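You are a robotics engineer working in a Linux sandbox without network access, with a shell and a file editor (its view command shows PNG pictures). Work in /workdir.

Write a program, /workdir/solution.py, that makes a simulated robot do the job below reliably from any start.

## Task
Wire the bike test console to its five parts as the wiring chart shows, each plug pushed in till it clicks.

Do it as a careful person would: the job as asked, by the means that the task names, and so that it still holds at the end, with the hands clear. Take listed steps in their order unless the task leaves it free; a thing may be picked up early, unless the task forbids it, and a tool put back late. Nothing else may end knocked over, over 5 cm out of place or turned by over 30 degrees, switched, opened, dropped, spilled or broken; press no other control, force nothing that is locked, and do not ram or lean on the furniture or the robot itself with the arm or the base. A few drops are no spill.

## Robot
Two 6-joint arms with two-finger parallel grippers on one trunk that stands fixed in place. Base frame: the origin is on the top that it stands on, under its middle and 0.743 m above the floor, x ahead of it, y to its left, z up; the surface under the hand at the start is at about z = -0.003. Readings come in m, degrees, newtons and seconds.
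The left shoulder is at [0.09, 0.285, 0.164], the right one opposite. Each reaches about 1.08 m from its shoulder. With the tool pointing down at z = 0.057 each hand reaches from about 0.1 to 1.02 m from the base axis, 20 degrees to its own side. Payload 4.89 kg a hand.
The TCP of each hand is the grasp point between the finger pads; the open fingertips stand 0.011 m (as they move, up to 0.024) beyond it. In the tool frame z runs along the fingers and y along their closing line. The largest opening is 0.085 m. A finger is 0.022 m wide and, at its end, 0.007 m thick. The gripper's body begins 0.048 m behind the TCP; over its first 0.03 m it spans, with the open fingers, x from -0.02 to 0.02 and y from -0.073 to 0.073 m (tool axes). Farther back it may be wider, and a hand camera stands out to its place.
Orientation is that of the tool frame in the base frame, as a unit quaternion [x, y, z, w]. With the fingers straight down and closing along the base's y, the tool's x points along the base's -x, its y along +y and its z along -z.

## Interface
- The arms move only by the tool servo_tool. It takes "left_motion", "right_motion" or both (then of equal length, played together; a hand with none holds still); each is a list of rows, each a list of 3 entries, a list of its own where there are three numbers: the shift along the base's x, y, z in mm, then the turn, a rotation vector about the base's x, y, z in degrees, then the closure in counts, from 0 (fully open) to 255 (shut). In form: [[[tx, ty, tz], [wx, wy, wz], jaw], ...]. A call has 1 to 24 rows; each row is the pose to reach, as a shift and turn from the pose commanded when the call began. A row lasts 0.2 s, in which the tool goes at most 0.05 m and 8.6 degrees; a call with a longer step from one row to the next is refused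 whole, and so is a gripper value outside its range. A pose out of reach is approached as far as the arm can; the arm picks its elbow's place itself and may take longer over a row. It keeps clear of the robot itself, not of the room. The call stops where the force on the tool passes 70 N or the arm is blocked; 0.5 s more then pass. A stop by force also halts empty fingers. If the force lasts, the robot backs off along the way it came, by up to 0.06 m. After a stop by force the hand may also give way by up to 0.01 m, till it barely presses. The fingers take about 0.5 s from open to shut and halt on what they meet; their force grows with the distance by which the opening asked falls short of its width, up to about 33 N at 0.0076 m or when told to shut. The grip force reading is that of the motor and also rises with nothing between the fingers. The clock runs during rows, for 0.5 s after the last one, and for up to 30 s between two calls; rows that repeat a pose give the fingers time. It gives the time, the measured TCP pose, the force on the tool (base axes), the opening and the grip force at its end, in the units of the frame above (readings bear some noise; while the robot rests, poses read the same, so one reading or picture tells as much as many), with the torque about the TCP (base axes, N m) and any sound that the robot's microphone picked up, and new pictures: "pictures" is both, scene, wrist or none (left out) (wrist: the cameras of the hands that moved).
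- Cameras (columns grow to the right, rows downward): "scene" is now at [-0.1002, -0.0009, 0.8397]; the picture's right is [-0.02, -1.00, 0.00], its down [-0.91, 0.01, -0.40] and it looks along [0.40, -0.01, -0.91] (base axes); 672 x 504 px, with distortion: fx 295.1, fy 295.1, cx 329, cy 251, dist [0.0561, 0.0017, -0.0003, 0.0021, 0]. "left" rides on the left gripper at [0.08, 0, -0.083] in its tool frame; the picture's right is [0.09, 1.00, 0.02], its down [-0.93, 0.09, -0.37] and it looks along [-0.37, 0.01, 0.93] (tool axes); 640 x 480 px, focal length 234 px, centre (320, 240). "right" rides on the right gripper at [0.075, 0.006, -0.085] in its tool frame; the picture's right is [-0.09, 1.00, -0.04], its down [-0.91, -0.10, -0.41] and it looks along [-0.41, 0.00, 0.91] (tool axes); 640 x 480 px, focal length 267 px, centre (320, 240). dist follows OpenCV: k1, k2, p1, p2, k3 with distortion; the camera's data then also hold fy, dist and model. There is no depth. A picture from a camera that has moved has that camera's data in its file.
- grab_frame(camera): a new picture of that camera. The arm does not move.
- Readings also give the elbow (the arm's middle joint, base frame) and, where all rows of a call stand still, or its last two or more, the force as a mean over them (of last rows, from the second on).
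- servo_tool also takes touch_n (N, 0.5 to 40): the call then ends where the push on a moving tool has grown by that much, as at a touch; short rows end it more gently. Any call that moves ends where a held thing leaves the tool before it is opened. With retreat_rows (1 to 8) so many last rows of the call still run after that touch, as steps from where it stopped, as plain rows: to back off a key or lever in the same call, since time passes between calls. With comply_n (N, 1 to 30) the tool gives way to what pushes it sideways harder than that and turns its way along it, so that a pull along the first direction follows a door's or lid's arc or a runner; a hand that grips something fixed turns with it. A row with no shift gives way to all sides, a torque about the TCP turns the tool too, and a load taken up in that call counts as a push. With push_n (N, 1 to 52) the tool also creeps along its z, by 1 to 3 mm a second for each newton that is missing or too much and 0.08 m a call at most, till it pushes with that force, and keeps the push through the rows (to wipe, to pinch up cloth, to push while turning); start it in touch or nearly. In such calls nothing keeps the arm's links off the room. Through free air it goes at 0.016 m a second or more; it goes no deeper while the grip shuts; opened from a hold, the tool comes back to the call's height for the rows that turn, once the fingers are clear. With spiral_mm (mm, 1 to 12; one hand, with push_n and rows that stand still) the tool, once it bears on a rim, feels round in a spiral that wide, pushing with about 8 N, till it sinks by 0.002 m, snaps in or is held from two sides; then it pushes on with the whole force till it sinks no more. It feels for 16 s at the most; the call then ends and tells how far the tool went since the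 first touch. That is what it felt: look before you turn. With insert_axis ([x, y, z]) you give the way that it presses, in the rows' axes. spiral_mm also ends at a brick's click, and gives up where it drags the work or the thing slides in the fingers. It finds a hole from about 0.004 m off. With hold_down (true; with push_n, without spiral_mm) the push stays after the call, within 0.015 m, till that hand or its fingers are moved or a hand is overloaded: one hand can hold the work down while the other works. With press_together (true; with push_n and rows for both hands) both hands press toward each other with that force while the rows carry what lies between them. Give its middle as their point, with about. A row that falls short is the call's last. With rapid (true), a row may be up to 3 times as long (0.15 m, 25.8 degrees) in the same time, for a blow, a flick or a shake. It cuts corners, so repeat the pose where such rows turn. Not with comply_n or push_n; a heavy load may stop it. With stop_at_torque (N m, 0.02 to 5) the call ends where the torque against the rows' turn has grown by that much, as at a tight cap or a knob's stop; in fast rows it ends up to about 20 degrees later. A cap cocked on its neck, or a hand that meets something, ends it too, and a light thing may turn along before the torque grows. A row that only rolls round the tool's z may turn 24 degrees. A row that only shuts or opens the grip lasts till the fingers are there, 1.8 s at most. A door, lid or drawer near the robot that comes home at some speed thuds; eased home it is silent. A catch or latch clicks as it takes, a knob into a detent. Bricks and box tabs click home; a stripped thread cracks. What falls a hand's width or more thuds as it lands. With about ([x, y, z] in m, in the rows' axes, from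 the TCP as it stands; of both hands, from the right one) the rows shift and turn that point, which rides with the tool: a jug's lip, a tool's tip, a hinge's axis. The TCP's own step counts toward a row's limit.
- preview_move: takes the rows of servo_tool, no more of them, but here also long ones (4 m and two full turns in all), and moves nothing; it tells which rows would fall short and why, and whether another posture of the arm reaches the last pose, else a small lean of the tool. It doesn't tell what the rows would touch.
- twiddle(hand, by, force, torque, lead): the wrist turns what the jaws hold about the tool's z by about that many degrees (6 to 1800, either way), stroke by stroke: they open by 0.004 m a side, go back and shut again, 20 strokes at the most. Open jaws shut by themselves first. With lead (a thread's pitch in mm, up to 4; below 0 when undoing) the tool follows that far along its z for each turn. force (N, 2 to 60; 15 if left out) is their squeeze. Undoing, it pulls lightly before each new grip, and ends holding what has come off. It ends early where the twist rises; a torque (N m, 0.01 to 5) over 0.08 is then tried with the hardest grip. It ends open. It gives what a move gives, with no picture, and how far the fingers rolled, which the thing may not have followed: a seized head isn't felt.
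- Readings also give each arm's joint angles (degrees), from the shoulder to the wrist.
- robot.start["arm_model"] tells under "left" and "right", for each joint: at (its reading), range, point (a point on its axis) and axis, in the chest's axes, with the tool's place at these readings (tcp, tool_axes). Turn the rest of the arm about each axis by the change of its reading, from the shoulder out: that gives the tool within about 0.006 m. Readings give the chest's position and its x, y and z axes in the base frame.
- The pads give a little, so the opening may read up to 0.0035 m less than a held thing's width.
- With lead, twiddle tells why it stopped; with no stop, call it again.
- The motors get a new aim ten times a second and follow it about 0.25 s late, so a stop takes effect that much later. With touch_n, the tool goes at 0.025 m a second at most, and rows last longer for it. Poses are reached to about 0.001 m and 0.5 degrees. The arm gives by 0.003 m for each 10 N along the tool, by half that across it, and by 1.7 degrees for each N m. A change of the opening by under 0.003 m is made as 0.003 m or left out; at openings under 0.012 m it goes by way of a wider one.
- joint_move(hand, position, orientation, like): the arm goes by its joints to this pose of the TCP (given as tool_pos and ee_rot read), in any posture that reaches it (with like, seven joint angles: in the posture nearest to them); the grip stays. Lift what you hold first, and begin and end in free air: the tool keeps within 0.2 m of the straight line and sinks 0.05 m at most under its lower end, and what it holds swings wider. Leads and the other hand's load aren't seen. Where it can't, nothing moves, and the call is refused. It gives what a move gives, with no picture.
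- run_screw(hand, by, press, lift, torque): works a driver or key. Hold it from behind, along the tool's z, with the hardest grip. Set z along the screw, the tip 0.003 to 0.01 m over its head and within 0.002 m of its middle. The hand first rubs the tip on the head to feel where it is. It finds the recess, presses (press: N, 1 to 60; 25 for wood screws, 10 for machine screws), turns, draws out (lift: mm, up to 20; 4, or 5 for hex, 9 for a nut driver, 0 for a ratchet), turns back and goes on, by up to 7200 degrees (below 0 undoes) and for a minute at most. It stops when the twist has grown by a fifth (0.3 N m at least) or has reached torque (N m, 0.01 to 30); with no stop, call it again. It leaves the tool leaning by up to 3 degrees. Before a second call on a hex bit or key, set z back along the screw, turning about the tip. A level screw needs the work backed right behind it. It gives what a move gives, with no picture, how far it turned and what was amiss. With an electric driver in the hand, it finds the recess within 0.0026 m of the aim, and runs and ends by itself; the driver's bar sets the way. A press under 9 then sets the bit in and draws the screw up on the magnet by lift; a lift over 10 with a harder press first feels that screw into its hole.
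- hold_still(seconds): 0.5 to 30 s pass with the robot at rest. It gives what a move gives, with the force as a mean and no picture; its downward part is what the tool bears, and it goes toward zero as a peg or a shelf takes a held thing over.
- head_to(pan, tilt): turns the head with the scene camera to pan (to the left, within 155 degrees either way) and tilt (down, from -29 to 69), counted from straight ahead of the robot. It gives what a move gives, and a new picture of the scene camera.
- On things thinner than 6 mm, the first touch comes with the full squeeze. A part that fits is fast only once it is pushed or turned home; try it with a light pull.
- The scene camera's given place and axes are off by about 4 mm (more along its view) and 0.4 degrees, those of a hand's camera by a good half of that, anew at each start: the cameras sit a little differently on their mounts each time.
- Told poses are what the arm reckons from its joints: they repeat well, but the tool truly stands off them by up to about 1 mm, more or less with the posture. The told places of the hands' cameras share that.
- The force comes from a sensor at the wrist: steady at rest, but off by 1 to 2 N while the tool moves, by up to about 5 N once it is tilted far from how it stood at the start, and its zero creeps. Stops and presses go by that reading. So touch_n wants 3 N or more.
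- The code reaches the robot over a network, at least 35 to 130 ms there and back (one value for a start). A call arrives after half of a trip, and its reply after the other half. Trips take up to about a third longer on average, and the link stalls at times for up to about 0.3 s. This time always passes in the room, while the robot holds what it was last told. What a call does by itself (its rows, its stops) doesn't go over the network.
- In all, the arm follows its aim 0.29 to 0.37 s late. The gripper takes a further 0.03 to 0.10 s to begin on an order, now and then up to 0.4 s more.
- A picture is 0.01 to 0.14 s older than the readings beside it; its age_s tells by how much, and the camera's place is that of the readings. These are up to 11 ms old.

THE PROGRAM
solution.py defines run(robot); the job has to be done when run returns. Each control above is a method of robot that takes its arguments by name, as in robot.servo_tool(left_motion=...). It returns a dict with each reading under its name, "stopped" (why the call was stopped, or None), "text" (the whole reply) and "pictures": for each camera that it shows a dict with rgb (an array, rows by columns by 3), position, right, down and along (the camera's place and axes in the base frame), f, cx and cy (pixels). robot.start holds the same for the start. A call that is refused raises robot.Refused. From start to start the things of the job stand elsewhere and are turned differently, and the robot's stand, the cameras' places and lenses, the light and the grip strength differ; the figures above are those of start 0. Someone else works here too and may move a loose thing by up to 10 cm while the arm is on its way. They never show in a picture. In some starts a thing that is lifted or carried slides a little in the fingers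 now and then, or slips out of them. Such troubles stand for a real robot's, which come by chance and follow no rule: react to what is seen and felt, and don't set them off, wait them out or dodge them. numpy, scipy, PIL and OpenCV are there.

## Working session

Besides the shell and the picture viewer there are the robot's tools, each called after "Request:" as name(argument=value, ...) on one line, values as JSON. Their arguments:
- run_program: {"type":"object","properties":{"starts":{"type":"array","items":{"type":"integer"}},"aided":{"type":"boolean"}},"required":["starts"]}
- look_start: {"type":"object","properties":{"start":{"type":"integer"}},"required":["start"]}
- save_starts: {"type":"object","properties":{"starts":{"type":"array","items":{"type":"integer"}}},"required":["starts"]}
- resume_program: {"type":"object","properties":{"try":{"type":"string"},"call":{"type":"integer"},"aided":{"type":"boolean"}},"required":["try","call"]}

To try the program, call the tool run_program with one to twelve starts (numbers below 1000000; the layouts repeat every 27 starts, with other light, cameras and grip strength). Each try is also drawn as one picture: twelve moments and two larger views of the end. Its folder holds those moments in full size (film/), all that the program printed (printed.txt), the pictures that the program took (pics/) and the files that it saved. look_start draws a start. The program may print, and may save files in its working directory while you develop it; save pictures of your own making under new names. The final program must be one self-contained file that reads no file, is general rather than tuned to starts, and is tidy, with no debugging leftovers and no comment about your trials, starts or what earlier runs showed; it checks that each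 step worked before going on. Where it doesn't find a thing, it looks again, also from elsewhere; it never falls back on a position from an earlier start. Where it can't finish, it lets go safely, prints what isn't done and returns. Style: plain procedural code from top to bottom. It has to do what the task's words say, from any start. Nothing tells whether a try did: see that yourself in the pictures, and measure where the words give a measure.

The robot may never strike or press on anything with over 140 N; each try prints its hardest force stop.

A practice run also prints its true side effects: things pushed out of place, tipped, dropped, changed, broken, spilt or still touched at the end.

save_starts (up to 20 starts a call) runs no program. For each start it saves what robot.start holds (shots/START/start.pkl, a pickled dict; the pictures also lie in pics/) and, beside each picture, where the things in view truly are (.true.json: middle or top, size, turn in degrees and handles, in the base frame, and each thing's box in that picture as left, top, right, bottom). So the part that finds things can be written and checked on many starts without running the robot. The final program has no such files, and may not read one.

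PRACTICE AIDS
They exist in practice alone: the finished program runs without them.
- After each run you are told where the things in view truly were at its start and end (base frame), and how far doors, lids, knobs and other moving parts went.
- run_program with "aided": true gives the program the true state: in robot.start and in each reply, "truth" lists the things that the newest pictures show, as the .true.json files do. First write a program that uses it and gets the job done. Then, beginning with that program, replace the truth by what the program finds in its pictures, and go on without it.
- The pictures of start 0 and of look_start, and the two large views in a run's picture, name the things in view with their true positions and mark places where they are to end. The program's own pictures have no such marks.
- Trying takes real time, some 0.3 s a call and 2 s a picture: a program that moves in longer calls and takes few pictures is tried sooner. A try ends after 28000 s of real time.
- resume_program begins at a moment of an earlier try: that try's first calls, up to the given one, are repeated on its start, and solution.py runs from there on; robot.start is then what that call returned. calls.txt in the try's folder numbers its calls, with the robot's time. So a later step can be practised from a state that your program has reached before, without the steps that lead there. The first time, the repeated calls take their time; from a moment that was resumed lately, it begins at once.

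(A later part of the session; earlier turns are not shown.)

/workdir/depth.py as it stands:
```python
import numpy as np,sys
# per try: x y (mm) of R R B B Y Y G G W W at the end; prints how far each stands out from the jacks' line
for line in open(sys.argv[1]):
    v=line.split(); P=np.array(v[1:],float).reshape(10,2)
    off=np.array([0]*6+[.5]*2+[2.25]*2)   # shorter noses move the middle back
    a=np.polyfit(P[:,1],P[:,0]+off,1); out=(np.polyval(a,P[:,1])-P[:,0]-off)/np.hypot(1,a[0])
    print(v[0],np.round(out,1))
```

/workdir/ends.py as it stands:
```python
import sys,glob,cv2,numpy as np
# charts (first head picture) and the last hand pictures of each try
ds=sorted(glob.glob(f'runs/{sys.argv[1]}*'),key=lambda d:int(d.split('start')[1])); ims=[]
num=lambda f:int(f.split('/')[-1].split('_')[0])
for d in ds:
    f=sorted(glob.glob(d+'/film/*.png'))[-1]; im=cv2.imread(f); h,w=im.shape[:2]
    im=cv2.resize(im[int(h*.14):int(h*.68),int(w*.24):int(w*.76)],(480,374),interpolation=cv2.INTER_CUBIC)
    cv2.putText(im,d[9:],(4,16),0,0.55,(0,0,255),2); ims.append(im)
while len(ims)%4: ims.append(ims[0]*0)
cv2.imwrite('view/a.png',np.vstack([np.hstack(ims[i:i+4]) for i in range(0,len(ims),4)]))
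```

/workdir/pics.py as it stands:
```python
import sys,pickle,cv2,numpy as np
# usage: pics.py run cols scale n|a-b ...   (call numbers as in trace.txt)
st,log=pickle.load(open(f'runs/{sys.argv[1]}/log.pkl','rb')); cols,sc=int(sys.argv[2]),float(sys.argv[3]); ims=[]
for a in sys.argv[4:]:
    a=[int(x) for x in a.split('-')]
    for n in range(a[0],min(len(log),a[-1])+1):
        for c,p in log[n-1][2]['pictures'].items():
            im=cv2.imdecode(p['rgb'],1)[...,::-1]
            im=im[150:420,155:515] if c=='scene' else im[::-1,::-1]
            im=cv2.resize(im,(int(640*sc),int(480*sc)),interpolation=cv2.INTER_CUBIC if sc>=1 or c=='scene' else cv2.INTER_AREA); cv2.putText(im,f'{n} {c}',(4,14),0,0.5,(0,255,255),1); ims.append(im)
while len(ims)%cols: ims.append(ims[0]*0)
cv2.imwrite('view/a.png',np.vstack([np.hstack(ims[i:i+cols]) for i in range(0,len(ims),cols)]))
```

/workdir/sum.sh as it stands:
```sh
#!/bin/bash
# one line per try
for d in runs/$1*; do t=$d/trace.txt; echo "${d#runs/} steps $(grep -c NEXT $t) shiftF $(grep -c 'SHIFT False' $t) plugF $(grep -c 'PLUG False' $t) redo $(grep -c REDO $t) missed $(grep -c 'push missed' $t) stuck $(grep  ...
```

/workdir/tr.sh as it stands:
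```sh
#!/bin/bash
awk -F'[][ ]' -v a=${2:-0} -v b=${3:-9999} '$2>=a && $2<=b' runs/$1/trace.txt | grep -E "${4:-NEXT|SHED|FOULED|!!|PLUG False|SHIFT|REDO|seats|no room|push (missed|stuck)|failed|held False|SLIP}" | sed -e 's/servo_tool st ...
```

Request:
run_program(starts=[179,206,175,159,160,161,162,163,164,165,166,167])

```text
start 179: the program ran to its end; ended at 1008 s after 516 calls; force stops 0; side effects: none; picture: runs/039_start179/film.png
truly, at the start (base frame, m): red lead middle [0.029, 0.213, 0.002]; red plug middle [0.145, 0.263, 0.006], turned -106.0 degrees; red plug middle [0.142, 0.179, 0.006], turned -87.0 degrees; blue lead middle [0.209, -0.026, 0.002]; blue plug middle [0.282, 0.089, 0.006], turned -53.0 degrees; blue plug middle [0.347, -0.037, 0.006], turned -78.0 degrees; yellow lead middle [0.236, -0.415, 0.002]; yellow plug middle [0.356, -0.356, 0.006], turned -65.0 degrees; yellow plug middle [0.341, -0.418, 0.006], turned -75.0 degrees; green lead middle [0.212, 0.1, 0.003]; green plug middle [0.284, 0.205, 0.006], turned -54.0 degrees; green plug middle [0.336, 0.119, 0.006], turned -47.0 degrees; white lead middle [0.232, -0.224, 0.002]; white plug middle [0.271, -0.131, 0.006], turned -80.0 degrees; white plug middle [0.365, -0.181, 0.006], turned -57.0 degrees; wiring chart middle [0.621, 0.026, 0.212], turned -79.0 degrees
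truly, at the end (base frame, m): red lead middle [0.291, 0.12, 0.023]; red plug middle [0.343, 0.293, 0.04], turned -77.0 degrees; red plug middle [0.397, 0.049, 0.04], turned -77.0 degrees; blue lead middle [0.274, 0.087, 0.016]; blue plug middle [0.369, 0.176, 0.04], turned -78.0 degrees; blue plug middle [0.406, 0.01, 0.04], turned -78.0 degrees; yellow lead middle [0.354, -0.158, 0.044]; yellow plug middle [0.415, -0.029, 0.04], turned -78.0 degrees; yellow plug middle [0.455, -0.215, 0.04], turned -78.0 degrees; green lead middle [0.352, -0.225, 0.031]; green plug middle [0.423, -0.068, 0.04], turned 102.0 degrees; green plug middle [0.474, -0.303, 0.04], turned -78.0 degrees; white lead middle [0.382, -0.243, 0.047]; white plug middle [0.43, -0.108, 0.039], turned -78.0 degrees; white plug middle [0.492, -0.396, 0.039], turned -79.0 degrees
All ten plugs clicked and are seen in their sockets.

start 206: the program ran to its end; ended at 1234 s after 579 calls; force stops 0; side effects: none; picture: runs/039_start206/film.png
truly, at the start (base frame, m): red lead middle [0.029, 0.213, 0.002]; red plug middle [0.145, 0.263, 0.006], turned -106.0 degrees; red plug middle [0.142, 0.179, 0.006], turned -87.0 degrees; blue lead middle [0.209, -0.026, 0.002]; blue plug middle [0.282, 0.089, 0.006], turned -53.0 degrees; blue plug middle [0.347, -0.037, 0.006], turned -78.0 degrees; yellow lead middle [0.236, -0.415, 0.002]; yellow plug middle [0.356, -0.356, 0.006], turned -65.0 degrees; yellow plug middle [0.341, -0.418, 0.006], turned -75.0 degrees; green lead middle [0.212, 0.1, 0.003]; green plug middle [0.284, 0.205, 0.006], turned -54.0 degrees; green plug middle [0.336, 0.119, 0.006], turned -47.0 degrees; white lead middle [0.232, -0.224, 0.002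]; white plug middle [0.271, -0.131, 0.006], turned -80.0 degrees; white plug middle [0.365, -0.181, 0.006], turned -57.0 degrees; wiring chart middle [0.621, 0.026, 0.212], turned -79.0 degrees
truly, at the end (base frame, m): red lead middle [0.27, 0.139, 0.018]; red plug middle [0.343, 0.293, 0.04], turned -77.0 degrees; red plug middle [0.397, 0.049, 0.04], turned -78.0 degrees; blue lead middle [0.284, 0.053, 0.016]; blue plug middle [0.369, 0.176, 0.04], turned -77.0 degrees; blue plug middle [0.406, 0.01, 0.04], turned -78.0 degrees; yellow lead middle [0.347, -0.185, 0.019]; yellow plug middle [0.415, -0.029, 0.04], turned -77.0 degrees; yellow plug middle [0.455, -0.215, 0.04], turned -78.0 degrees; green lead middle [0.345, -0.208, 0.015]; green plug middle [0.423, -0.068, 0.04], turned -77.0 degrees; green plug middle [0.474, -0.303, 0.04], turned -78.0 degrees; white lead middle [0.381, -0.236, 0.022]; white plug middle [0.43, -0.108, 0.039], turned -78.0 degrees; white plug middle [0.492, -0.395, 0.039], turned -81.0 degrees
All ten plugs clicked and are seen in their sockets.

start 175: the program ran to its end; ended at 1284 s after 614 calls; force stops 0; side effects: none; picture: runs/039_start175/film.png
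truly, at the start (base frame, m): red lead middle [0.108, 0.259, -0.006]; red plug middle [0.229, 0.222, -0.002], turned -126.0 degrees; red plug middle [0.199, 0.227, -0.002], turned -110.0 degrees; blue lead middle [0.286, -0.157, -0.006]; blue plug middle [0.372, -0.118, -0.002], turned -50.0 degrees; blue plug middle [0.432, -0.187, -0.002], turned -77.0 degrees; yellow lead middle [0.329, -0.365, -0.006]; yellow plug middle [0.411, -0.269, -0.002], turned -62.0 degrees; yellow plug middle [0.459, -0.371, -0.002], turned -80.0 degrees; green lead middle [0.204, 0.124, -0.006]; green plug middle [0.289, 0.178, -0.002], turned -87.0 degrees; green plug middle [0.337, 0.13, -0.002], turned -95.0 degrees; white lead middle [0.241, -0.319, -0.005]; white plug middle [0.283, -0.252, -0.002], turned -43.0 degrees; white plug middle [0.356, -0.233, -0.002], turned -52.0 degrees; wiring chart middle [0.618, 0.004, 0.186], turned -76.0 degrees
truly, at the end (base frame, m): red lead middle [0.265, 0.12, 0.007]; red plug middle [0.334, 0.273, 0.031], turned -75.0 degrees; red plug middle [0.395, 0.032, 0.031], turned -76.0 degrees; blue lead middle [0.271, 0.082, 0.01]; blue plug middle [0.363, 0.157, 0.031], turned -76.0 degrees; blue plug middle [0.405, -0.008, 0.031], turned -76.0 degrees; yellow lead middle [0.331, -0.165, 0.009]; yellow plug middle [0.415, -0.047, 0.031], turned -76.0 degrees; yellow plug middle [0.46, -0.231, 0.031], turned -77.0 degrees; green lead middle [0.349, -0.226, 0.007]; green plug middle [0.424, -0.086, 0.031], turned -76.0 degrees; green plug middle [0.482, -0.319, 0.031], turned -76.0 degrees; white lead middle [0.38, -0.291, 0.005]; white plug middle [0.432, -0.126, 0.031], turned -75.0 degrees; white plug middle [0.503, -0.411, 0.031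], turned -78.0 degrees
All ten plugs clicked and are seen in their sockets.

start 159: the program ran to its end; ended at 1254 s after 563 calls; force stops 0; side effects: none; picture: runs/039_start159/film.png
truly, at the start (base frame, m): red lead middle [0.213, 0.319, 0.002]; red plug middle [0.305, 0.351, 0.006], turned -83.0 degrees; red plug middle [0.341, 0.336, 0.006], turned -79.0 degrees; blue lead middle [0.247, 0.11, 0.001]; blue plug middle [0.414, 0.116, 0.006], turned -83.0 degrees; blue plug middle [0.303, 0.028, 0.006], turned -123.0 degrees; yellow lead middle [0.297, -0.335, 0.001]; yellow plug middle [0.354, -0.208, 0.006], turned -56.0 degrees; yellow plug middle [0.401, -0.291, 0.006], turned -41.0 degrees; green lead middle [0.246, 0.211, 0.003]; green plug middle [0.357, 0.215, 0.006], turned -129.0 degrees; green plug middle [0.355, 0.165, 0.006], turned -104.0 degrees; white lead middle [0.229, -0.178, 0.001]; white plug middle [0.289, -0.159, 0.006], turned -115.0 degrees; white plug middle [0.381, -0.181, 0.006], turned -94.0 degrees; wiring chart middle [0.678, -0.076, 0.199], turned -88.0 degrees
truly, at the end (base frame, m): red lead middle [0.349, 0.237, 0.015]; red plug middle [0.449, 0.358, 0.04], turned -89.0 degrees; red plug middle [0.454, 0.113, 0.04], turned -89.0 degrees; blue lead middle [0.338, 0.145, 0.015]; blue plug middle [0.452, 0.238, 0.04], turned -89.0 degrees; blue plug middle [0.455, 0.071, 0.04], turned -89.0 degrees; yellow lead middle [0.351, -0.073, 0.033]; yellow plug middle [0.455, 0.028, 0.04], turned -89.0 degrees; yellow plug middle [0.459, -0.162, 0.04], turned 91.0 degrees; green lead middle [0.348, -0.13, 0.016]; green plug middle [0.456, -0.014, 0.04], turned -89.0 degrees; green plug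 middle [0.46, -0.252, 0.04], turned -89.0 degrees; white lead middle [0.365, -0.2, 0.015]; white plug middle [0.455, -0.057, 0.04], turned -89.0 degrees; white plug middle [0.46, -0.347, 0.04], turned -90.0 degrees
All ten plugs clicked and are seen in their sockets.

start 160: the program ran to its end; ended at 1252 s after 536 calls; force stops 0; side effects: none; picture: runs/039_start160/film.png
truly, at the start (base frame, m): red lead middle [0.321, 0.51, 0.002]; red plug middle [0.362, 0.473, 0.006], turned 174.0 degrees; red plug middle [0.389, 0.365, 0.006], turned -157.0 degrees; blue lead middle [0.205, 0.036, 0.002]; blue plug middle [0.269, 0.075, 0.006], turned -96.0 degrees; blue plug middle [0.341, 0.061, 0.006], turned -70.0 degrees; yellow lead middle [0.162, -0.22, 0.002]; yellow plug middle [0.258, -0.182, 0.006], turned -88.0 degrees; yellow plug middle [0.28, -0.209, 0.006], turned -72.0 degrees; green lead middle [0.268, 0.186, 0.002]; green plug middle [0.373, 0.235, 0.006], turned -71.0 degrees; green plug middle [0.375, 0.214, 0.006], turned -68.0 degrees; white lead middle [0.258, -0.002, 0.005]; white plug middle [0.373, 0.05, 0.006], turned -66.0 degrees; white plug middle [0.383, -0.053, 0.006], turned -106.0 degrees; wiring chart middle [0.646, 0.007, 0.196], turned -98.0 degrees
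truly, at the end (base frame, m): red lead middle [0.379, 0.304, 0.015]; red plug middle [0.503, 0.409, 0.039], turned -100.0 degrees; red plug middle [0.458, 0.163, 0.04], turned -101.0 degrees; blue lead middle [0.354, 0.227, 0.017]; blue plug middle [0.481, 0.291, 0.039], turned -101.0 degrees; blue plug middle [0.45, 0.124, 0.04], turned -101.0 degrees; yellow lead middle [0.334, 0.036, 0.016]; yellow plug middle [0.443, 0.085, 0.039], turned -101.0 degrees; yellow plug middle [0.407, -0.102, 0.04], turned -101.0 degrees; green lead middle [0.315, -0.066, 0.021]; green plug middle [0.435, 0.045, 0.04], turned -100.0 degrees; green plug middle [0.39, -0.19, 0.04], turned -101.0 degrees; white lead middle [0.304, -0.121, 0.018]; white plug middle [0.426, 0.006, 0.04], turned -100.0 degrees; white plug middle [0.371, -0.283, 0.04], turned -102.0 degrees
All ten plugs clicked and are seen in their sockets.

start 161: the program ran to its end; ended at 946 s after 435 calls; force stops 0; side effects: none; picture: runs/039_start161/film.png
truly, at the start (base frame, m): red lead middle [0.248, 0.442, -0.002]; red plug middle [0.387, 0.493, 0.002], turned -106.0 degrees; red plug middle [0.339, 0.338, 0.002], turned -119.0 degrees; blue lead middle [0.263, 0.075, -0.002]; blue plug middle [0.386, 0.09, 0.002], turned -82.0 degrees; blue plug middle [0.369, 0.048, 0.002], turned -95.0 degrees; yellow lead middle [0.146, -0.256, -0.002]; yellow plug middle [0.228, -0.219, 0.002], turned -83.0 degrees; yellow plug middle [0.272, -0.217, 0.002], turned -65.0 degrees; green lead middle [0.287, 0.229, -0.002]; green plug middle [0.431, 0.258, 0.002], turned -88.0 degrees; green plug middle [0.371, 0.156, 0.002], turned -94.0 degrees; white lead middle [0.192, -0.144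, -0.002]; white plug middle [0.259, -0.077, 0.002], turned -44.0 degrees; white plug middle [0.336, -0.149, 0.002], turned -94.0 degrees; wiring chart middle [0.668, 0.051, 0.185], turned -96.0 degrees
truly, at the end (base frame, m): red lead middle [0.379, 0.291, 0.012]; red plug middle [0.497, 0.412, 0.036], turned -96.0 degrees; red plug middle [0.471, 0.165, 0.036], turned -97.0 degrees; blue lead middle [0.367, 0.193, 0.015]; blue plug middle [0.484, 0.293, 0.036], turned -96.0 degrees; blue plug middle [0.466, 0.124, 0.036], turned -96.0 degrees; yellow lead middle [0.34, -0.001, 0.014]; yellow plug middle [0.462, 0.084, 0.036], turned -96.0 degrees; yellow plug middle [0.441, -0.105, 0.036], turned -96.0 degrees; green lead middle [0.341, -0.053, 0.011]; green plug middle [0.457, 0.043, 0.035], turned -96.0 degrees; green plug middle [0.431, -0.194, 0.036], turned -97.0 degrees; white lead middle [0.345, -0.131, 0.01]; white plug middle [0.451, 0.003, 0.036], turned -95.0 degrees; white plug middle [0.419, -0.289, 0.036], turned -97.0 degrees
All ten plugs clicked and are seen in their sockets.

start 162: the program ran to its end; ended at 1232 s after 583 calls; force stops 0; side effects: none; picture: runs/039_start162/film.png
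truly, at the start (base frame, m): red lead middle [0.278, 0.323, -0.001]; red plug middle [0.428, 0.386, 0.003], turned -64.0 degrees; red plug middle [0.335, 0.306, 0.003], turned -47.0 degrees; blue lead middle [0.164, 0.104, 0.001]; blue plug middle [0.268, 0.125, 0.003], turned -104.0 degrees; blue plug middle [0.275, 0.053, 0.003], turned -95.0 degrees; yellow lead middle [0.173, -0.257, -0.001]; yellow plug middle [0.31, -0.249, 0.004], turned -59.0 degrees; yellow plug middle [0.248, -0.307, 0.003], turned -107.0 degrees; green lead middle [0.125, 0.201, 0.0]; green plug middle [0.211, 0.237, 0.003], turned -100.0 degrees; green plug middle [0.266, 0.146, 0.004], turned -94.0 degrees; white lead middle [0.179, -0.064, -0.001]; white plug middle [0.291, -0.071, 0.003], turned -98.0 degrees; white plug middle [0.288, -0.098, 0.003], turned -104.0 degrees; wiring chart middle [0.591, -0.013, 0.211], turned -101.0 degrees
truly, at the end (base frame, m): red lead middle [0.326, 0.252, 0.013]; red plug middle [0.448, 0.351, 0.037], turned -100.0 degrees; red plug middle [0.401, 0.107, 0.037], turned -101.0 degrees; blue lead middle [0.305, 0.18, 0.014]; blue plug middle [0.425, 0.233, 0.037], turned -101.0 degrees; blue plug middle [0.393, 0.067, 0.037], turned -101.0 degrees; yellow lead middle [0.258, -0.053, 0.014]; yellow plug middle [0.385, 0.027, 0.037], turned -101.0 degrees; yellow plug middle [0.348, -0.159, 0.037], turned -101.0 degrees; green lead middle [0.251, -0.107, 0.016]; green plug middle [0.377, -0.013, 0.037], turned -100.0 degrees; green plug middle [0.33, -0.247, 0.037], turned -103.0 degrees; white lead middle [0.25, -0.179, 0.013]; white plug middle [0.367, -0.052, 0.037], turned -100.0 degrees; white plug middle [0.311, -0.34, 0.037], turned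 -102.0 degrees
All ten plugs clicked and are seen in their sockets.

start 163: the program ran to its end; ended at 1404 s after 662 calls; force stops 0; side effects: none; picture: runs/039_start163/film.png
truly, at the start (base frame, m): red lead middle [0.206, 0.23, -0.002]; red plug middle [0.311, 0.326, 0.001], turned -50.0 degrees; red plug middle [0.286, 0.258, 0.001], turned -54.0 degrees; blue lead middle [0.24, 0.002, -0.004]; blue plug middle [0.35, 0.042, 0.001], turned -82.0 degrees; blue plug middle [0.357, -0.005, 0.001], turned -83.0 degrees; yellow lead middle [0.26, -0.338, -0.004]; yellow plug middle [0.415, -0.303, 0.001], turned -81.0 degrees; yellow plug middle [0.328, -0.357, 0.001], turned -83.0 degrees; green lead middle [0.237, 0.153, -0.002]; green plug middle [0.307, 0.134, 0.001], turned -136.0 degrees; green plug middle [0.36, 0.079, 0.001], turned -113.0 degrees; white lead middle [0.288, -0.054, -0.001]; white plug middle [0.432, -0.025, 0.001], turned -75.0 degrees; white plug middle [0.374, -0.077, 0.001], turned -101.0 degrees; wiring chart middle [0.656, 0.044, 0.195], turned -77.0 degrees
truly, at the end (base frame, m): red lead middle [0.303, 0.171, 0.014]; red plug middle [0.374, 0.322, 0.035], turned -76.0 degrees; red plug middle [0.432, 0.083, 0.035], turned -77.0 degrees; blue lead middle [0.312, 0.092, 0.01]; blue plug middle [0.402, 0.206, 0.035], turned -76.0 degrees; blue plug middle [0.442, 0.043, 0.035], turned -77.0 degrees; yellow lead middle [0.367, -0.12, 0.011]; yellow plug middle [0.451, 0.002, 0.035], turned -76.0 degrees; yellow plug middle [0.496, -0.183, 0.035], turned -77.0 degrees; green lead middle [0.408, -0.149, 0.027]; green plug middle [0.516, -0.271, 0.035], turned -77.0 degrees; green plug middle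 [0.461, -0.039, 0.035], turned -76.0 degrees; white lead middle [0.413, -0.246, 0.011]; white plug middle [0.469, -0.08, 0.035], turned -76.0 degrees; white plug middle [0.537, -0.363, 0.035], turned -78.0 degrees
All ten plugs clicked and are seen in their sockets.

start 164: the program ran to its end; ended at 1496 s after 647 calls; force stops 0; side effects: none; picture: runs/039_start164/film.png
truly, at the start (base frame, m): red lead middle [0.329, 0.453, 0.0]; red plug middle [0.448, 0.392, 0.004], turned -118.0 degrees; red plug middle [0.389, 0.368, 0.004], turned -145.0 degrees; blue lead middle [0.307, 0.04, 0.0]; blue plug middle [0.443, 0.017, 0.004], turned -113.0 degrees; blue plug middle [0.395, -0.007, 0.004], turned -126.0 degrees; yellow lead middle [0.251, -0.252, 0.0]; yellow plug middle [0.361, -0.206, 0.004], turned -65.0 degrees; yellow plug middle [0.371, -0.281, 0.004], turned -110.0 degrees; green lead middle [0.282, 0.253, 0.0]; green plug middle [0.416, 0.201, 0.004], turned -138.0 degrees; green plug middle [0.33, 0.163, 0.004], turned -123.0 degrees; white lead middle [0.248, -0.079, 0.0]; white plug middle [0.392, -0.078, 0.004], turned -97.0 degrees; white plug middle [0.321, -0.115, 0.004], turned -87.0 degrees; wiring chart middle [0.692, 0.085, 0.196], turned -93.0 degrees
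truly, at the end (base frame, m): red lead middle [0.376, 0.239, 0.014]; red plug middle [0.491, 0.357, 0.038], turned -93.0 degrees; red plug middle [0.474, 0.112, 0.038], turned -94.0 degrees; blue lead middle [0.36, 0.144, 0.016]; blue plug middle [0.483, 0.238, 0.038], turned -94.0 degrees; blue plug middle [0.471, 0.07, 0.038], turned -94.0 degrees; yellow lead middle [0.353, -0.073, 0.014]; yellow plug middle [0.468, 0.028, 0.038], turned -93.0 degrees; yellow plug middle [0.455, -0.161, 0.038], turned -94.0 degrees; green lead middle [0.349, -0.126, 0.017]; green plug middle [0.465, -0.014, 0.038], turned -93.0 degrees; green plug middle [0.448, -0.251, 0.038], turned -95.0 degrees; white lead middle [0.359, -0.194, 0.012]; white plug middle [0.46, -0.056, 0.038], turned -93.0 degrees; white plug middle [0.44, -0.346, 0.038], turned -95.0 degrees
All ten plugs clicked and are seen in their sockets.

start 165: the program ran to its end; ended at 933 s after 431 calls; force stops 0; side effects: none; picture: runs/039_start165/film.png
truly, at the start (base frame, m): red lead middle [0.259, 0.356, 0.0]; red plug middle [0.348, 0.459, 0.005], turned -42.0 degrees; red plug middle [0.367, 0.384, 0.005], turned -65.0 degrees; blue lead middle [0.249, -0.022, 0.0]; blue plug middle [0.319, 0.075, 0.005], turned -43.0 degrees; blue plug middle [0.369, 0.017, 0.005], turned -68.0 degrees; yellow lead middle [0.298, -0.21, 0.0]; yellow plug middle [0.444, -0.2, 0.005], turned -67.0 degrees; yellow plug middle [0.381, -0.229, 0.005], turned -94.0 degrees; green lead middle [0.218, 0.136, 0.0]; green plug middle [0.288, 0.16, 0.005], turned -96.0 degrees; green plug middle [0.367, 0.146, 0.005], turned -90.0 degrees; white lead middle [0.28, -0.151, 0.003]; white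 plug middle [0.392, -0.105, 0.005], turned -74.0 degrees; white plug middle [0.385, -0.138, 0.005], turned -56.0 degrees; wiring chart middle [0.659, 0.081, 0.203], turned -85.0 degrees
truly, at the end (base frame, m): red lead middle [0.325, 0.257, 0.014]; red plug middle [0.417, 0.389, 0.039], turned -84.0 degrees; red plug middle [0.441, 0.144, 0.039], turned -85.0 degrees; blue lead middle [0.333, 0.15, 0.016]; blue plug middle [0.428, 0.269, 0.039], turned -84.0 degrees; blue plug middle [0.445, 0.102, 0.039], turned -84.0 degrees; yellow lead middle [0.346, -0.046, 0.016]; yellow plug middle [0.449, 0.061, 0.039], turned -85.0 degrees; yellow plug middle [0.467, -0.129, 0.039], turned -85.0 degrees; green lead middle [0.361, -0.13, 0.016]; green plug middle [0.452, 0.019, 0.039], turned -84.0 degrees; green plug middle [0.475, -0.218, 0.039], turned -84.0 degrees; white lead middle [0.375, -0.163, 0.018]; white plug middle [0.454, -0.023, 0.039], turned -84.0 degrees; white plug middle [0.482, -0.313, 0.039], turned -86.0 degrees
All ten plugs clicked and are seen in their sockets.

start 166: the program ran to its end; ended at 922 s after 436 calls; force stops 0; side effects: none; picture: runs/039_start166/film.png
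truly, at the start (base frame, m): red lead middle [0.207, 0.259, 0.001]; red plug middle [0.323, 0.302, 0.005], turned -80.0 degrees; red plug middle [0.304, 0.276, 0.005], turned -61.0 degrees; blue lead middle [0.243, -0.015, 0.003]; blue plug middle [0.343, 0.044, 0.005], turned -84.0 degrees; blue plug middle [0.357, 0.0, 0.005], turned -64.0 degrees; yellow lead middle [0.272, -0.427, 0.001]; yellow plug middle [0.361, -0.36, 0.005], turned -75.0 degrees; yellow plug middle [0.399, -0.421, 0.005], turned -72.0 degrees; green lead middle [0.217, 0.103, 0.004]; green plug middle [0.294, 0.21, 0.005], turned -66.0 degrees; green plug middle [0.34, 0.11, 0.005], turned -67.0 degrees; white lead middle [0.366, -0.267, 0.001]; white plug middle [0.469, -0.248, 0.005], turned -108.0 degrees; white plug middle [0.486, -0.32, 0.005], turned -94.0 degrees; wiring chart middle [0.649, -0.014, 0.192], turned -76.0 degrees
truly, at the end (base frame, m): red lead middle [0.295, 0.138, 0.014]; red plug middle [0.365, 0.282, 0.039], turned -76.0 degrees; red plug middle [0.425, 0.041, 0.039], turned -77.0 degrees; blue lead middle [0.305, 0.055, 0.016]; blue plug middle [0.394, 0.165, 0.039], turned -76.0 degrees; blue plug middle [0.434, 0.001, 0.039], turned -76.0 degrees; yellow lead middle [0.36, -0.158, 0.015]; yellow plug middle [0.444, -0.038, 0.039], turned -76.0 degrees; yellow plug middle [0.489, -0.223, 0.039], turned -77.0 degrees; green lead middle [0.377, -0.22, 0.02]; green plug middle [0.453, -0.078, 0.039], turned -76.0 degrees; green plug middle [0.51, -0.31, 0.039], turned -76.0 degrees; white lead middle [0.407, -0.282, 0.014]; white plug middle [0.461, -0.118, 0.039], turned -75.0 degrees; white plug middle [0.531, -0.403, 0.039], turned -76.0 degrees
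All ten plugs clicked and are seen in their sockets.

start 167: the program ran to its end; ended at 912 s after 422 calls; force stops 0; side effects: none; picture: runs/039_start167/film.png
truly, at the start (base frame, m): red lead middle [0.31, 0.317, -0.005]; red plug middle [0.423, 0.373, -0.001], turned -76.0 degrees; red plug middle [0.388, 0.349, -0.001], turned -39.0 degrees; blue lead middle [0.279, -0.043, -0.004]; blue plug middle [0.348, 0.084, -0.001], turned -16.0 degrees; blue plug middle [0.37, -0.01, -0.001], turned -51.0 degrees; yellow lead middle [0.216, -0.289, -0.004]; yellow plug middle [0.318, -0.266, -0.001], turned -122.0 degrees; yellow plug middle [0.324, -0.324, -0.001], turned -109.0 degrees; green lead middle [0.28, 0.184, -0.005]; green plug middle [0.412, 0.209, -0.001], turned -84.0 degrees; green plug middle [0.364, 0.193, -0.001], turned -71.0 degrees; white lead middle [0.231, -0.198, -0.005]; white plug middle [0.292, -0.142, -0.001], turned -82.0 degrees; white plug middle [0.379, -0.182, -0.001], turned -59.0 degrees; wiring chart middle [0.668, -0.017, 0.198], turned -90.0 degrees
truly, at the end (base frame, m): red lead middle [0.352, 0.209, 0.009]; red plug middle [0.453, 0.335, 0.032], turned -89.0 degrees; red plug middle [0.455, 0.086, 0.032], turned -90.0 degrees; blue lead middle [0.345, 0.133, 0.011]; blue plug middle [0.454, 0.215, 0.033], turned -89.0 degrees; blue plug middle [0.456, 0.045, 0.032], turned -90.0 degrees; yellow lead middle [0.351, -0.109, 0.009]; yellow plug middle [0.456, 0.005, 0.032], turned -89.0 degrees; yellow plug middle [0.457, -0.185, 0.032], turned -90.0 degrees; green lead middle [0.354, -0.154, 0.008]; green plug middle [0.456, -0.035, 0.032], turned -89.0 degrees; green plug middle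 [0.458, -0.274, 0.032], turned -90.0 degrees; white lead middle [0.364, -0.219, 0.008]; white plug middle [0.455, -0.075, 0.032], turned -89.0 degrees; white plug middle [0.457, -0.37, 0.032], turned -90.0 degrees
All ten plugs clicked and are seen in their sockets.
```

```bash
cd /workdir && ./sum.sh 039 | cut -c5-; python3 ends.py 039; cat > view/d39.txt <<'E'
179 343 293 397 49 369 176 406 10 415 -29 455 -215 423 -68 474 -303 430 -108 492 -396
206 343 293 397 49 369 176 406 10 415 -29 455 -215 423 -68 474 -303 430 -108 492 -395
175 334 273 395 32 363 157 405 -8 415 -47 460 -231 424 -86 482 -319 432 -126 503 -411
159 449 358 454 113 452 238 455 71 455 28 459 -162 456 -14 460 -252 455 -57 460 -347
160 503 409 458 163 481 291 450 124 443 85 407 -102 435 45 390 -190 426 6 371 -283
161 497 412 471 165 484 293 466 124 462 84 441 -105 457 43 431 -194 451 3 419 -289
162 448 351 401 107 425 233 393 67 385 27 348 -159 377 -13 330 -247 367 -52 311 -340
163 374 322 432 83 402 206 442 43 451 2 496 -183 516 -271 461 -39 469 -80 537 -363
164 491 357 474 112 483 238 471 70 468 28 455 -161 465 -14 448 -251 460 -56 440 -346
165 417 389 441 144 428 269 445 102 449 61 467 -129 452 19 475 -218 454 -23 482 -313
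166 365 282 425 41 394 165 434 1 444 -38 489 -223 453 -78 510 -310 461 -118 531 -403
167 453 335 455 86 454 215 456 45 456 5 457 -185 456 -35 458 -274 455 -75 457 -370
E
python3 depth.py view/d39.txt
```

```text
start159 steps 17 shiftF 0 plugF 1 redo 0 missed 0 stuck 0 pickF 2 slip 0 slack 0 shed 0 foul 1 limit 0 blocked 0 sounds 
start160 steps 17 shiftF 0 plugF 0 redo 0 missed 1 stuck 0 pickF 0 slip 0 slack 0 shed 0 foul 0 limit 0 blocked 0 sounds 
start161 steps 12 shiftF 0 plugF 0 redo 0 missed 0 stuck 0 pickF 0 slip 0 slack 0 shed 0 foul 0 limit 0 blocked 0 sounds 
start162 steps 17 shiftF 0 plugF 0 redo 0 missed 0 stuck 0 pickF 1 slip 1 slack 0 shed 0 foul 0 limit 0 blocked 0 sounds 
start163 steps 18 shiftF 0 plugF 0 redo 0 missed 0 stuck 0 pickF 0 slip 0 slack 0 shed 0 foul 0 limit 0 blocked 0 sounds 
start164 steps 20 shiftF 1 plugF 0 redo 0 missed 0 stuck 0 pickF 0 slip 1 slack 0 shed 0 foul 0 limit 0 blocked 0 sounds 
start165 steps 12 shiftF 0 plugF 0 redo 0 missed 0 stuck 0 pickF 0 slip 0 slack 0 shed 0 foul 0 limit 0 blocked 0 sounds 
start166 steps 12 shiftF 0 plugF 0 redo 0 missed 0 stuck 0 pickF 0 slip 0 slack 0 shed 0 foul 0 limit 0 blocked 0 sounds 
start167 steps 12 shiftF 0 plugF 0 redo 0 missed 0 stuck 0 pickF 0 slip 0 slack 0 shed 0 foul 0 limit 0 blocked 0 sounds 
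start175 steps 17 shiftF 0 plugF 1 redo 0 missed 7 stuck 1 pickF 0 slip 0 slack 0 shed 0 foul 0 limit 0 blocked 0 sounds 
start179 steps 14 shiftF 1 plugF 1 redo 0 missed 0 stuck 0 pickF 0 slip 0 slack 0 shed 0 foul 0 limit 0 blocked 0 sounds 
start206 steps 19 shiftF 1 plugF 2 redo 1 missed 0 stuck 0 pickF 0 slip 0 slack 0 shed 0 foul 0 limit 0 blocked 0 sounds  1 heard: pop 
179 [ 0.6  0.2  0.3 -0.2 -0.6  0.2 -0.6  0.  -0.5  0.7]
206 [ 0.5  0.2  0.3 -0.2 -0.6  0.3 -0.6  0.1 -0.5  0.6]
175 [ 0.4 -0.3  0.4 -0.3 -0.5  0.5 -0.3 -0.  -0.   0.3]
159 [ 0.4 -0.1 -0.4 -0.3  0.5 -0.  -0.2  0.1 -0.2  0.1]
160 [ 0.6 -0.7  0.4 -0.  -0.4  0.5 -0.4  0.4 -0.5  0.2]
161 [ 0.2 -0.5  0.4  0.1 -0.3  0.3 -0.2  0.2 -0.3  0.1]
162 [ 0.4 -0.5  0.2 -0.3 -0.1  0.4 -0.5  0.6  0.1 -0.3]
163 [ 0.3 -0.2  0.2 -0.5  0.3 -0.1  0.5 -0.3 -0.2 -0. ]
164 [ 0.1  0.  -0.2  0.1  0.2 -0.  -0.3  0.2  0.1 -0.2]
165 [ 0.  -0.4  0.6 -0.4 -0.4 -0.2  0.1 -0.1  0.4  0.3]
166 [ 0.3 -0.6 -0.   0.2 -0.2  0.1  0.1 -0.   0.1  0. ]
167 [ 0.1  0.3  0.1 -0.4 -0.   0.7 -0.2 -0.1 -0.6  0. ]
```

View /workdir/view/a.png

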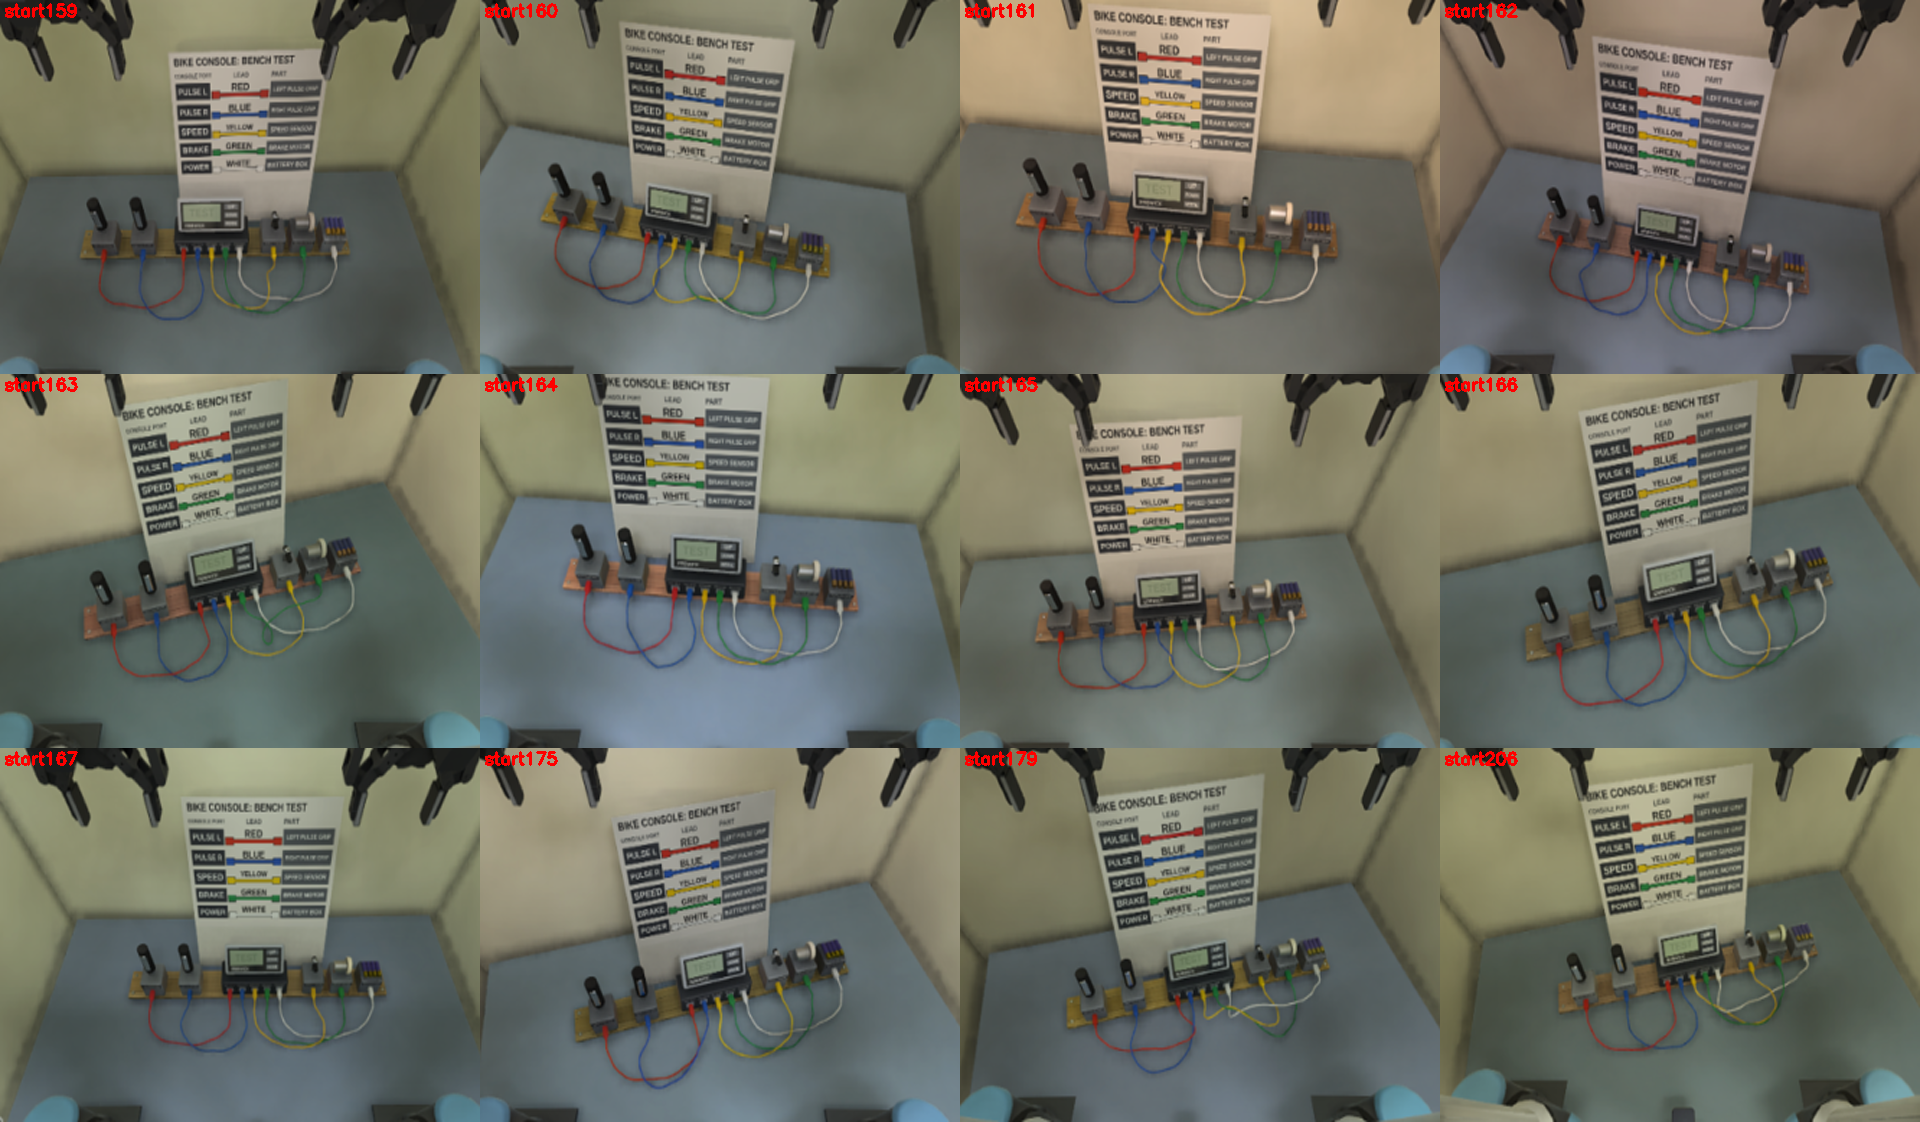

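```bash
cd /workdir && grep -n -B5 -A3 'push missed\|push stuck' runs/039_start175/trace.txt | cut -c1-175 | head -50; echo; W=110 ./tr.sh 039_start206; echo;  W=110 ./tr.sh 039_start179 0 999 'NEXT|SHIFT|PLUG False|!!'
```

```text
20-[84 t192] NEXT white [-108, -164, 23] -> 9 right  0.0
21-[85 t196]   look [('w', -114, -168, 24, 0.94)]
22-[90 t202]     hover [ 6.9 -0.0  0.0] [0.89, 0.61, 0.93] 
23-[96 t211]     take True lean 8 step 0 w/gap/tips [13.0 24.0  1.0] read 13.2
24-[101 t226]     held True [ 0.9 -0.9 -2.7] -> [ 1.6 -2.0 -0.5] 0.63   hole [ 0.3 -0.2]
25:[104 t230]     push missed  -8.6/5 -8.4/14 side [-0.1 -0.4] [-1.4  3.0]
26-[112 t237]     push clicked  -7.7/3 -5.9/6 -4.6/9 -1.3/8* -0.7/12 -0.9/2 side [ 0.1 -0.9] [-0.0 -1.1]
27-[117 t268]   PLUG True
28-[121 t268] NEXT blue [-66, -56, 23] -> 6 left  0.8
--
70-[322 t671] NEXT blue [-86, -18, -59] -> 1 right  3.4
71-[323 t675]   look [('b', -89, -23, -56, 0.98)]
72-[328 t681]     hover [  8.2 -10.5   0.0] [0.9, 0.97, 0.87] 
73-[334 t691]     take True lean -2 step 0 w/gap/tips [13.0 24.0  1.0] read 13.2
74-[338 t700]     held True [ 0.7 -1.1  1.7] -> [ 0.3 -2.8  3.2] 0.55   hole [-0.2 -0.5]
75:[342 t704]     push missed  -12.0/3 -11.9/10 -11.9/17 side [ 0.4 -0.4] [-0.6  0.6]
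76:[347 t709]     push missed  -12.1/1 -12.0/10 -11.9/17 side [ 0.6 -0.1] [-1.0  2.5]
77:[351 t713]     push missed  -11.9/3 -11.9/12 side [ 0.7 -0.0] [-1.2  1.0]
78:[356 t718]     push missed  -11.9/3 -11.9/11 -11.8/16 side [ 0.4 -0.0] [0.4 0.5]
79:[361 t724]     push missed  -12.0/3 -12.0/11 -11.9/16 side [ 0.3 -0.2] [-0.1  0.7]
80:[365 t728]     push missed  -11.9/3 -11.9/11 side [ 0.4 -0.2] [-1.2  1.3]
81:[391 t753]     push stuck  -11.9/4 -9.8/4 -8.7/9 -8.7/18 -8.6/24 -8.3/32 -8.8/28 -5.5/27 -6.1/24 -6.1/23 -5.9/23 -5.9/33 -5.3/38 -3.6/39 -2.2/30 1.7/26 1.0/25 1.4/25 1.5/26
82-[398 t766]   !! servo_tool stopped in row 8 (right hand): the force on the tool changed by as much as was asked; the commanded pose now lies on the row's line, as far along
83-[403 t798]   PLUG False
84-[407 t798] NEXT blue [-88, -24, -29] -> 1 right  3.4

[22 t43] NEXT red [-216, 346, -27] -> 5 left  0.0
[53 t50]   SHIFT False goal to [-150, 386, 0]
[58 t57] NEXT white [-174, -68, -5] -> 4 right  0.0
[92 t126] NEXT white [-90, -138, 18] -> 9 right  0.0
[126 t201] NEXT yellow [-142, -302, 10] -> 2 right  0.5
[143 t233]   !!  21 (right hand):  changed 
[154 t280]   PLUG False
[158 t280] NEXT yellow [-158, -324, -65] -> 7 right  0.0
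[194 t353] NEXT red [-236, 264, -5] -> 0 right  0.8
[231 t434] NEXT blue [-84, 8, -5] -> 1 right  0.0
[266 t503] NEXT yellow [-74, -158, -12] -> 2 right  0.7
[282 t530]   !!  16 (right hand):  changed 
[286 t537]   !!  12 (right hand):  changed 
[294 t578]   PLUG False
[298 t578] NEXT yellow [-64, -98, 3] -> 2 right  0.0
[332 t648] NEXT blue [-118, 142, 18] -> 6 left  2.6
[365 t713] NEXT red [-200, 314, 70] -> 5 right  4.0
[402 t806] NEXT green [-34, 164, 10] -> 8 right DRAW 0.5
[404 t813]   no room [6.2 0.0 0.0]
[419 t868]   SHIFT True goal to [-152, -122, -12]
[424 t868] NEXT green [-78, 110, -27] -> 8 right DRAW 0.5
[466 t970] NEXT green [-122, -76, 33] -> 3 right  0.7
[472 t978] NEXT green [-122, -76, 33] -> 3 right  0.7
[478 t986] NEXT green [-122, -76, 33] -> 3 left  0.7
[484 t995] NEXT green [-122, -76, 33] -> 3 right  0.7
[490 t1002] NEXT green [-70, 0, 0] -> 3 right  15.7
[493 t1013] seats right {8: -0.2}
[505 t1028]   !! servo_tool None ['heard: pop']
[531 t1117] REDO green
[532 t1121] seats left {0: 0.5, 1: -0.1, 2: -0.0, 4: -0.1}
[534 t1128] seats left {5: 0.2, 6: 0.3}
[536 t1135] seats right {7: -0.1, 8: 0.1, 9: 0.9}
[541 t1138] NEXT green [-234, -90, 93] -> 3 right  0.0
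[574 t1216] seats left {0: 0.1, 1: 0.1, 2: -0.0, 3: -0.1, 4: -0.2}
[576 t1223] seats left {5: 0.2, 6: -0.1}
[578 t1230] seats right {7: -0.6, 8: -0.0, 9: 0.7}

[22 t41] NEXT red [-216, 344, -27] -> 5 left  0.0
[55 t50]   SHIFT False goal to [-151, 385, 0]
[60 t56] NEXT white [-174, -70, -5] -> 4 right  0.0
[93 t121] NEXT white [-92, -140, 17] -> 9 right  0.0
[127 t194] NEXT green [-60, 158, 32] -> 8 right  0.5
[165 t276] NEXT red [-236, 262, -5] -> 0 right  0.0
[202 t351] NEXT red [-202, 318, 70] -> 5 right  0.0
[244 t441] NEXT yellow [-142, -304, 10] -> 2 right  0.6
[261 t471]   !!  21 (right hand):  changed 
[272 t518]   PLUG False
[276 t518] NEXT yellow [-158, -322, -72] -> 7 right  0.0
[312 t588] NEXT yellow [-116, -78, 40] -> 2 right  1.5
[346 t654] NEXT green [-118, 68, -42] -> 3 right  0.7
[356 t667]   !!  11 (right hand):  changed 
[367 t711]   SHIFT True  to [-152, -122, -12]
[371 t711] NEXT green [-168, 18, 130] -> 3 right  0.0
[392 t766]   SHIFT True  to [-152, -122, -12]
[396 t766] NEXT green [-188, 2, 138] -> 3 right  0.0
[434 t834] NEXT blue [-92, 50, -5] -> 6 left DRAW 1.2
[480 t922] NEXT blue [-88, 94, -35] -> 1 left  0.7
```

```bash
cd /workdir && W=150 ./tr.sh 039_start206 462 492 . ; python3 pics.py 039_start206 3 0.9 460-468 479-480
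```

```text
[462 t970]   PLUG True
[466 t970] NEXT green [-122, -76, 33] -> 3 right  0.7
[467 t975]   look []
[472 t978] NEXT green [-122, -76, 33] -> 3 right  0.7
[473 t982]   look []
[478 t986] NEXT green [-122, -76, 33] -> 3 left  0.7
[479 t991]   look []
[484 t995] NEXT green [-122, -76, 33] -> 3 right  0.7
[485 t999]   look []
[490 t1002] NEXT green [-70, 0, 0] -> 3 right  15.7
[491 t1006]   look []
```

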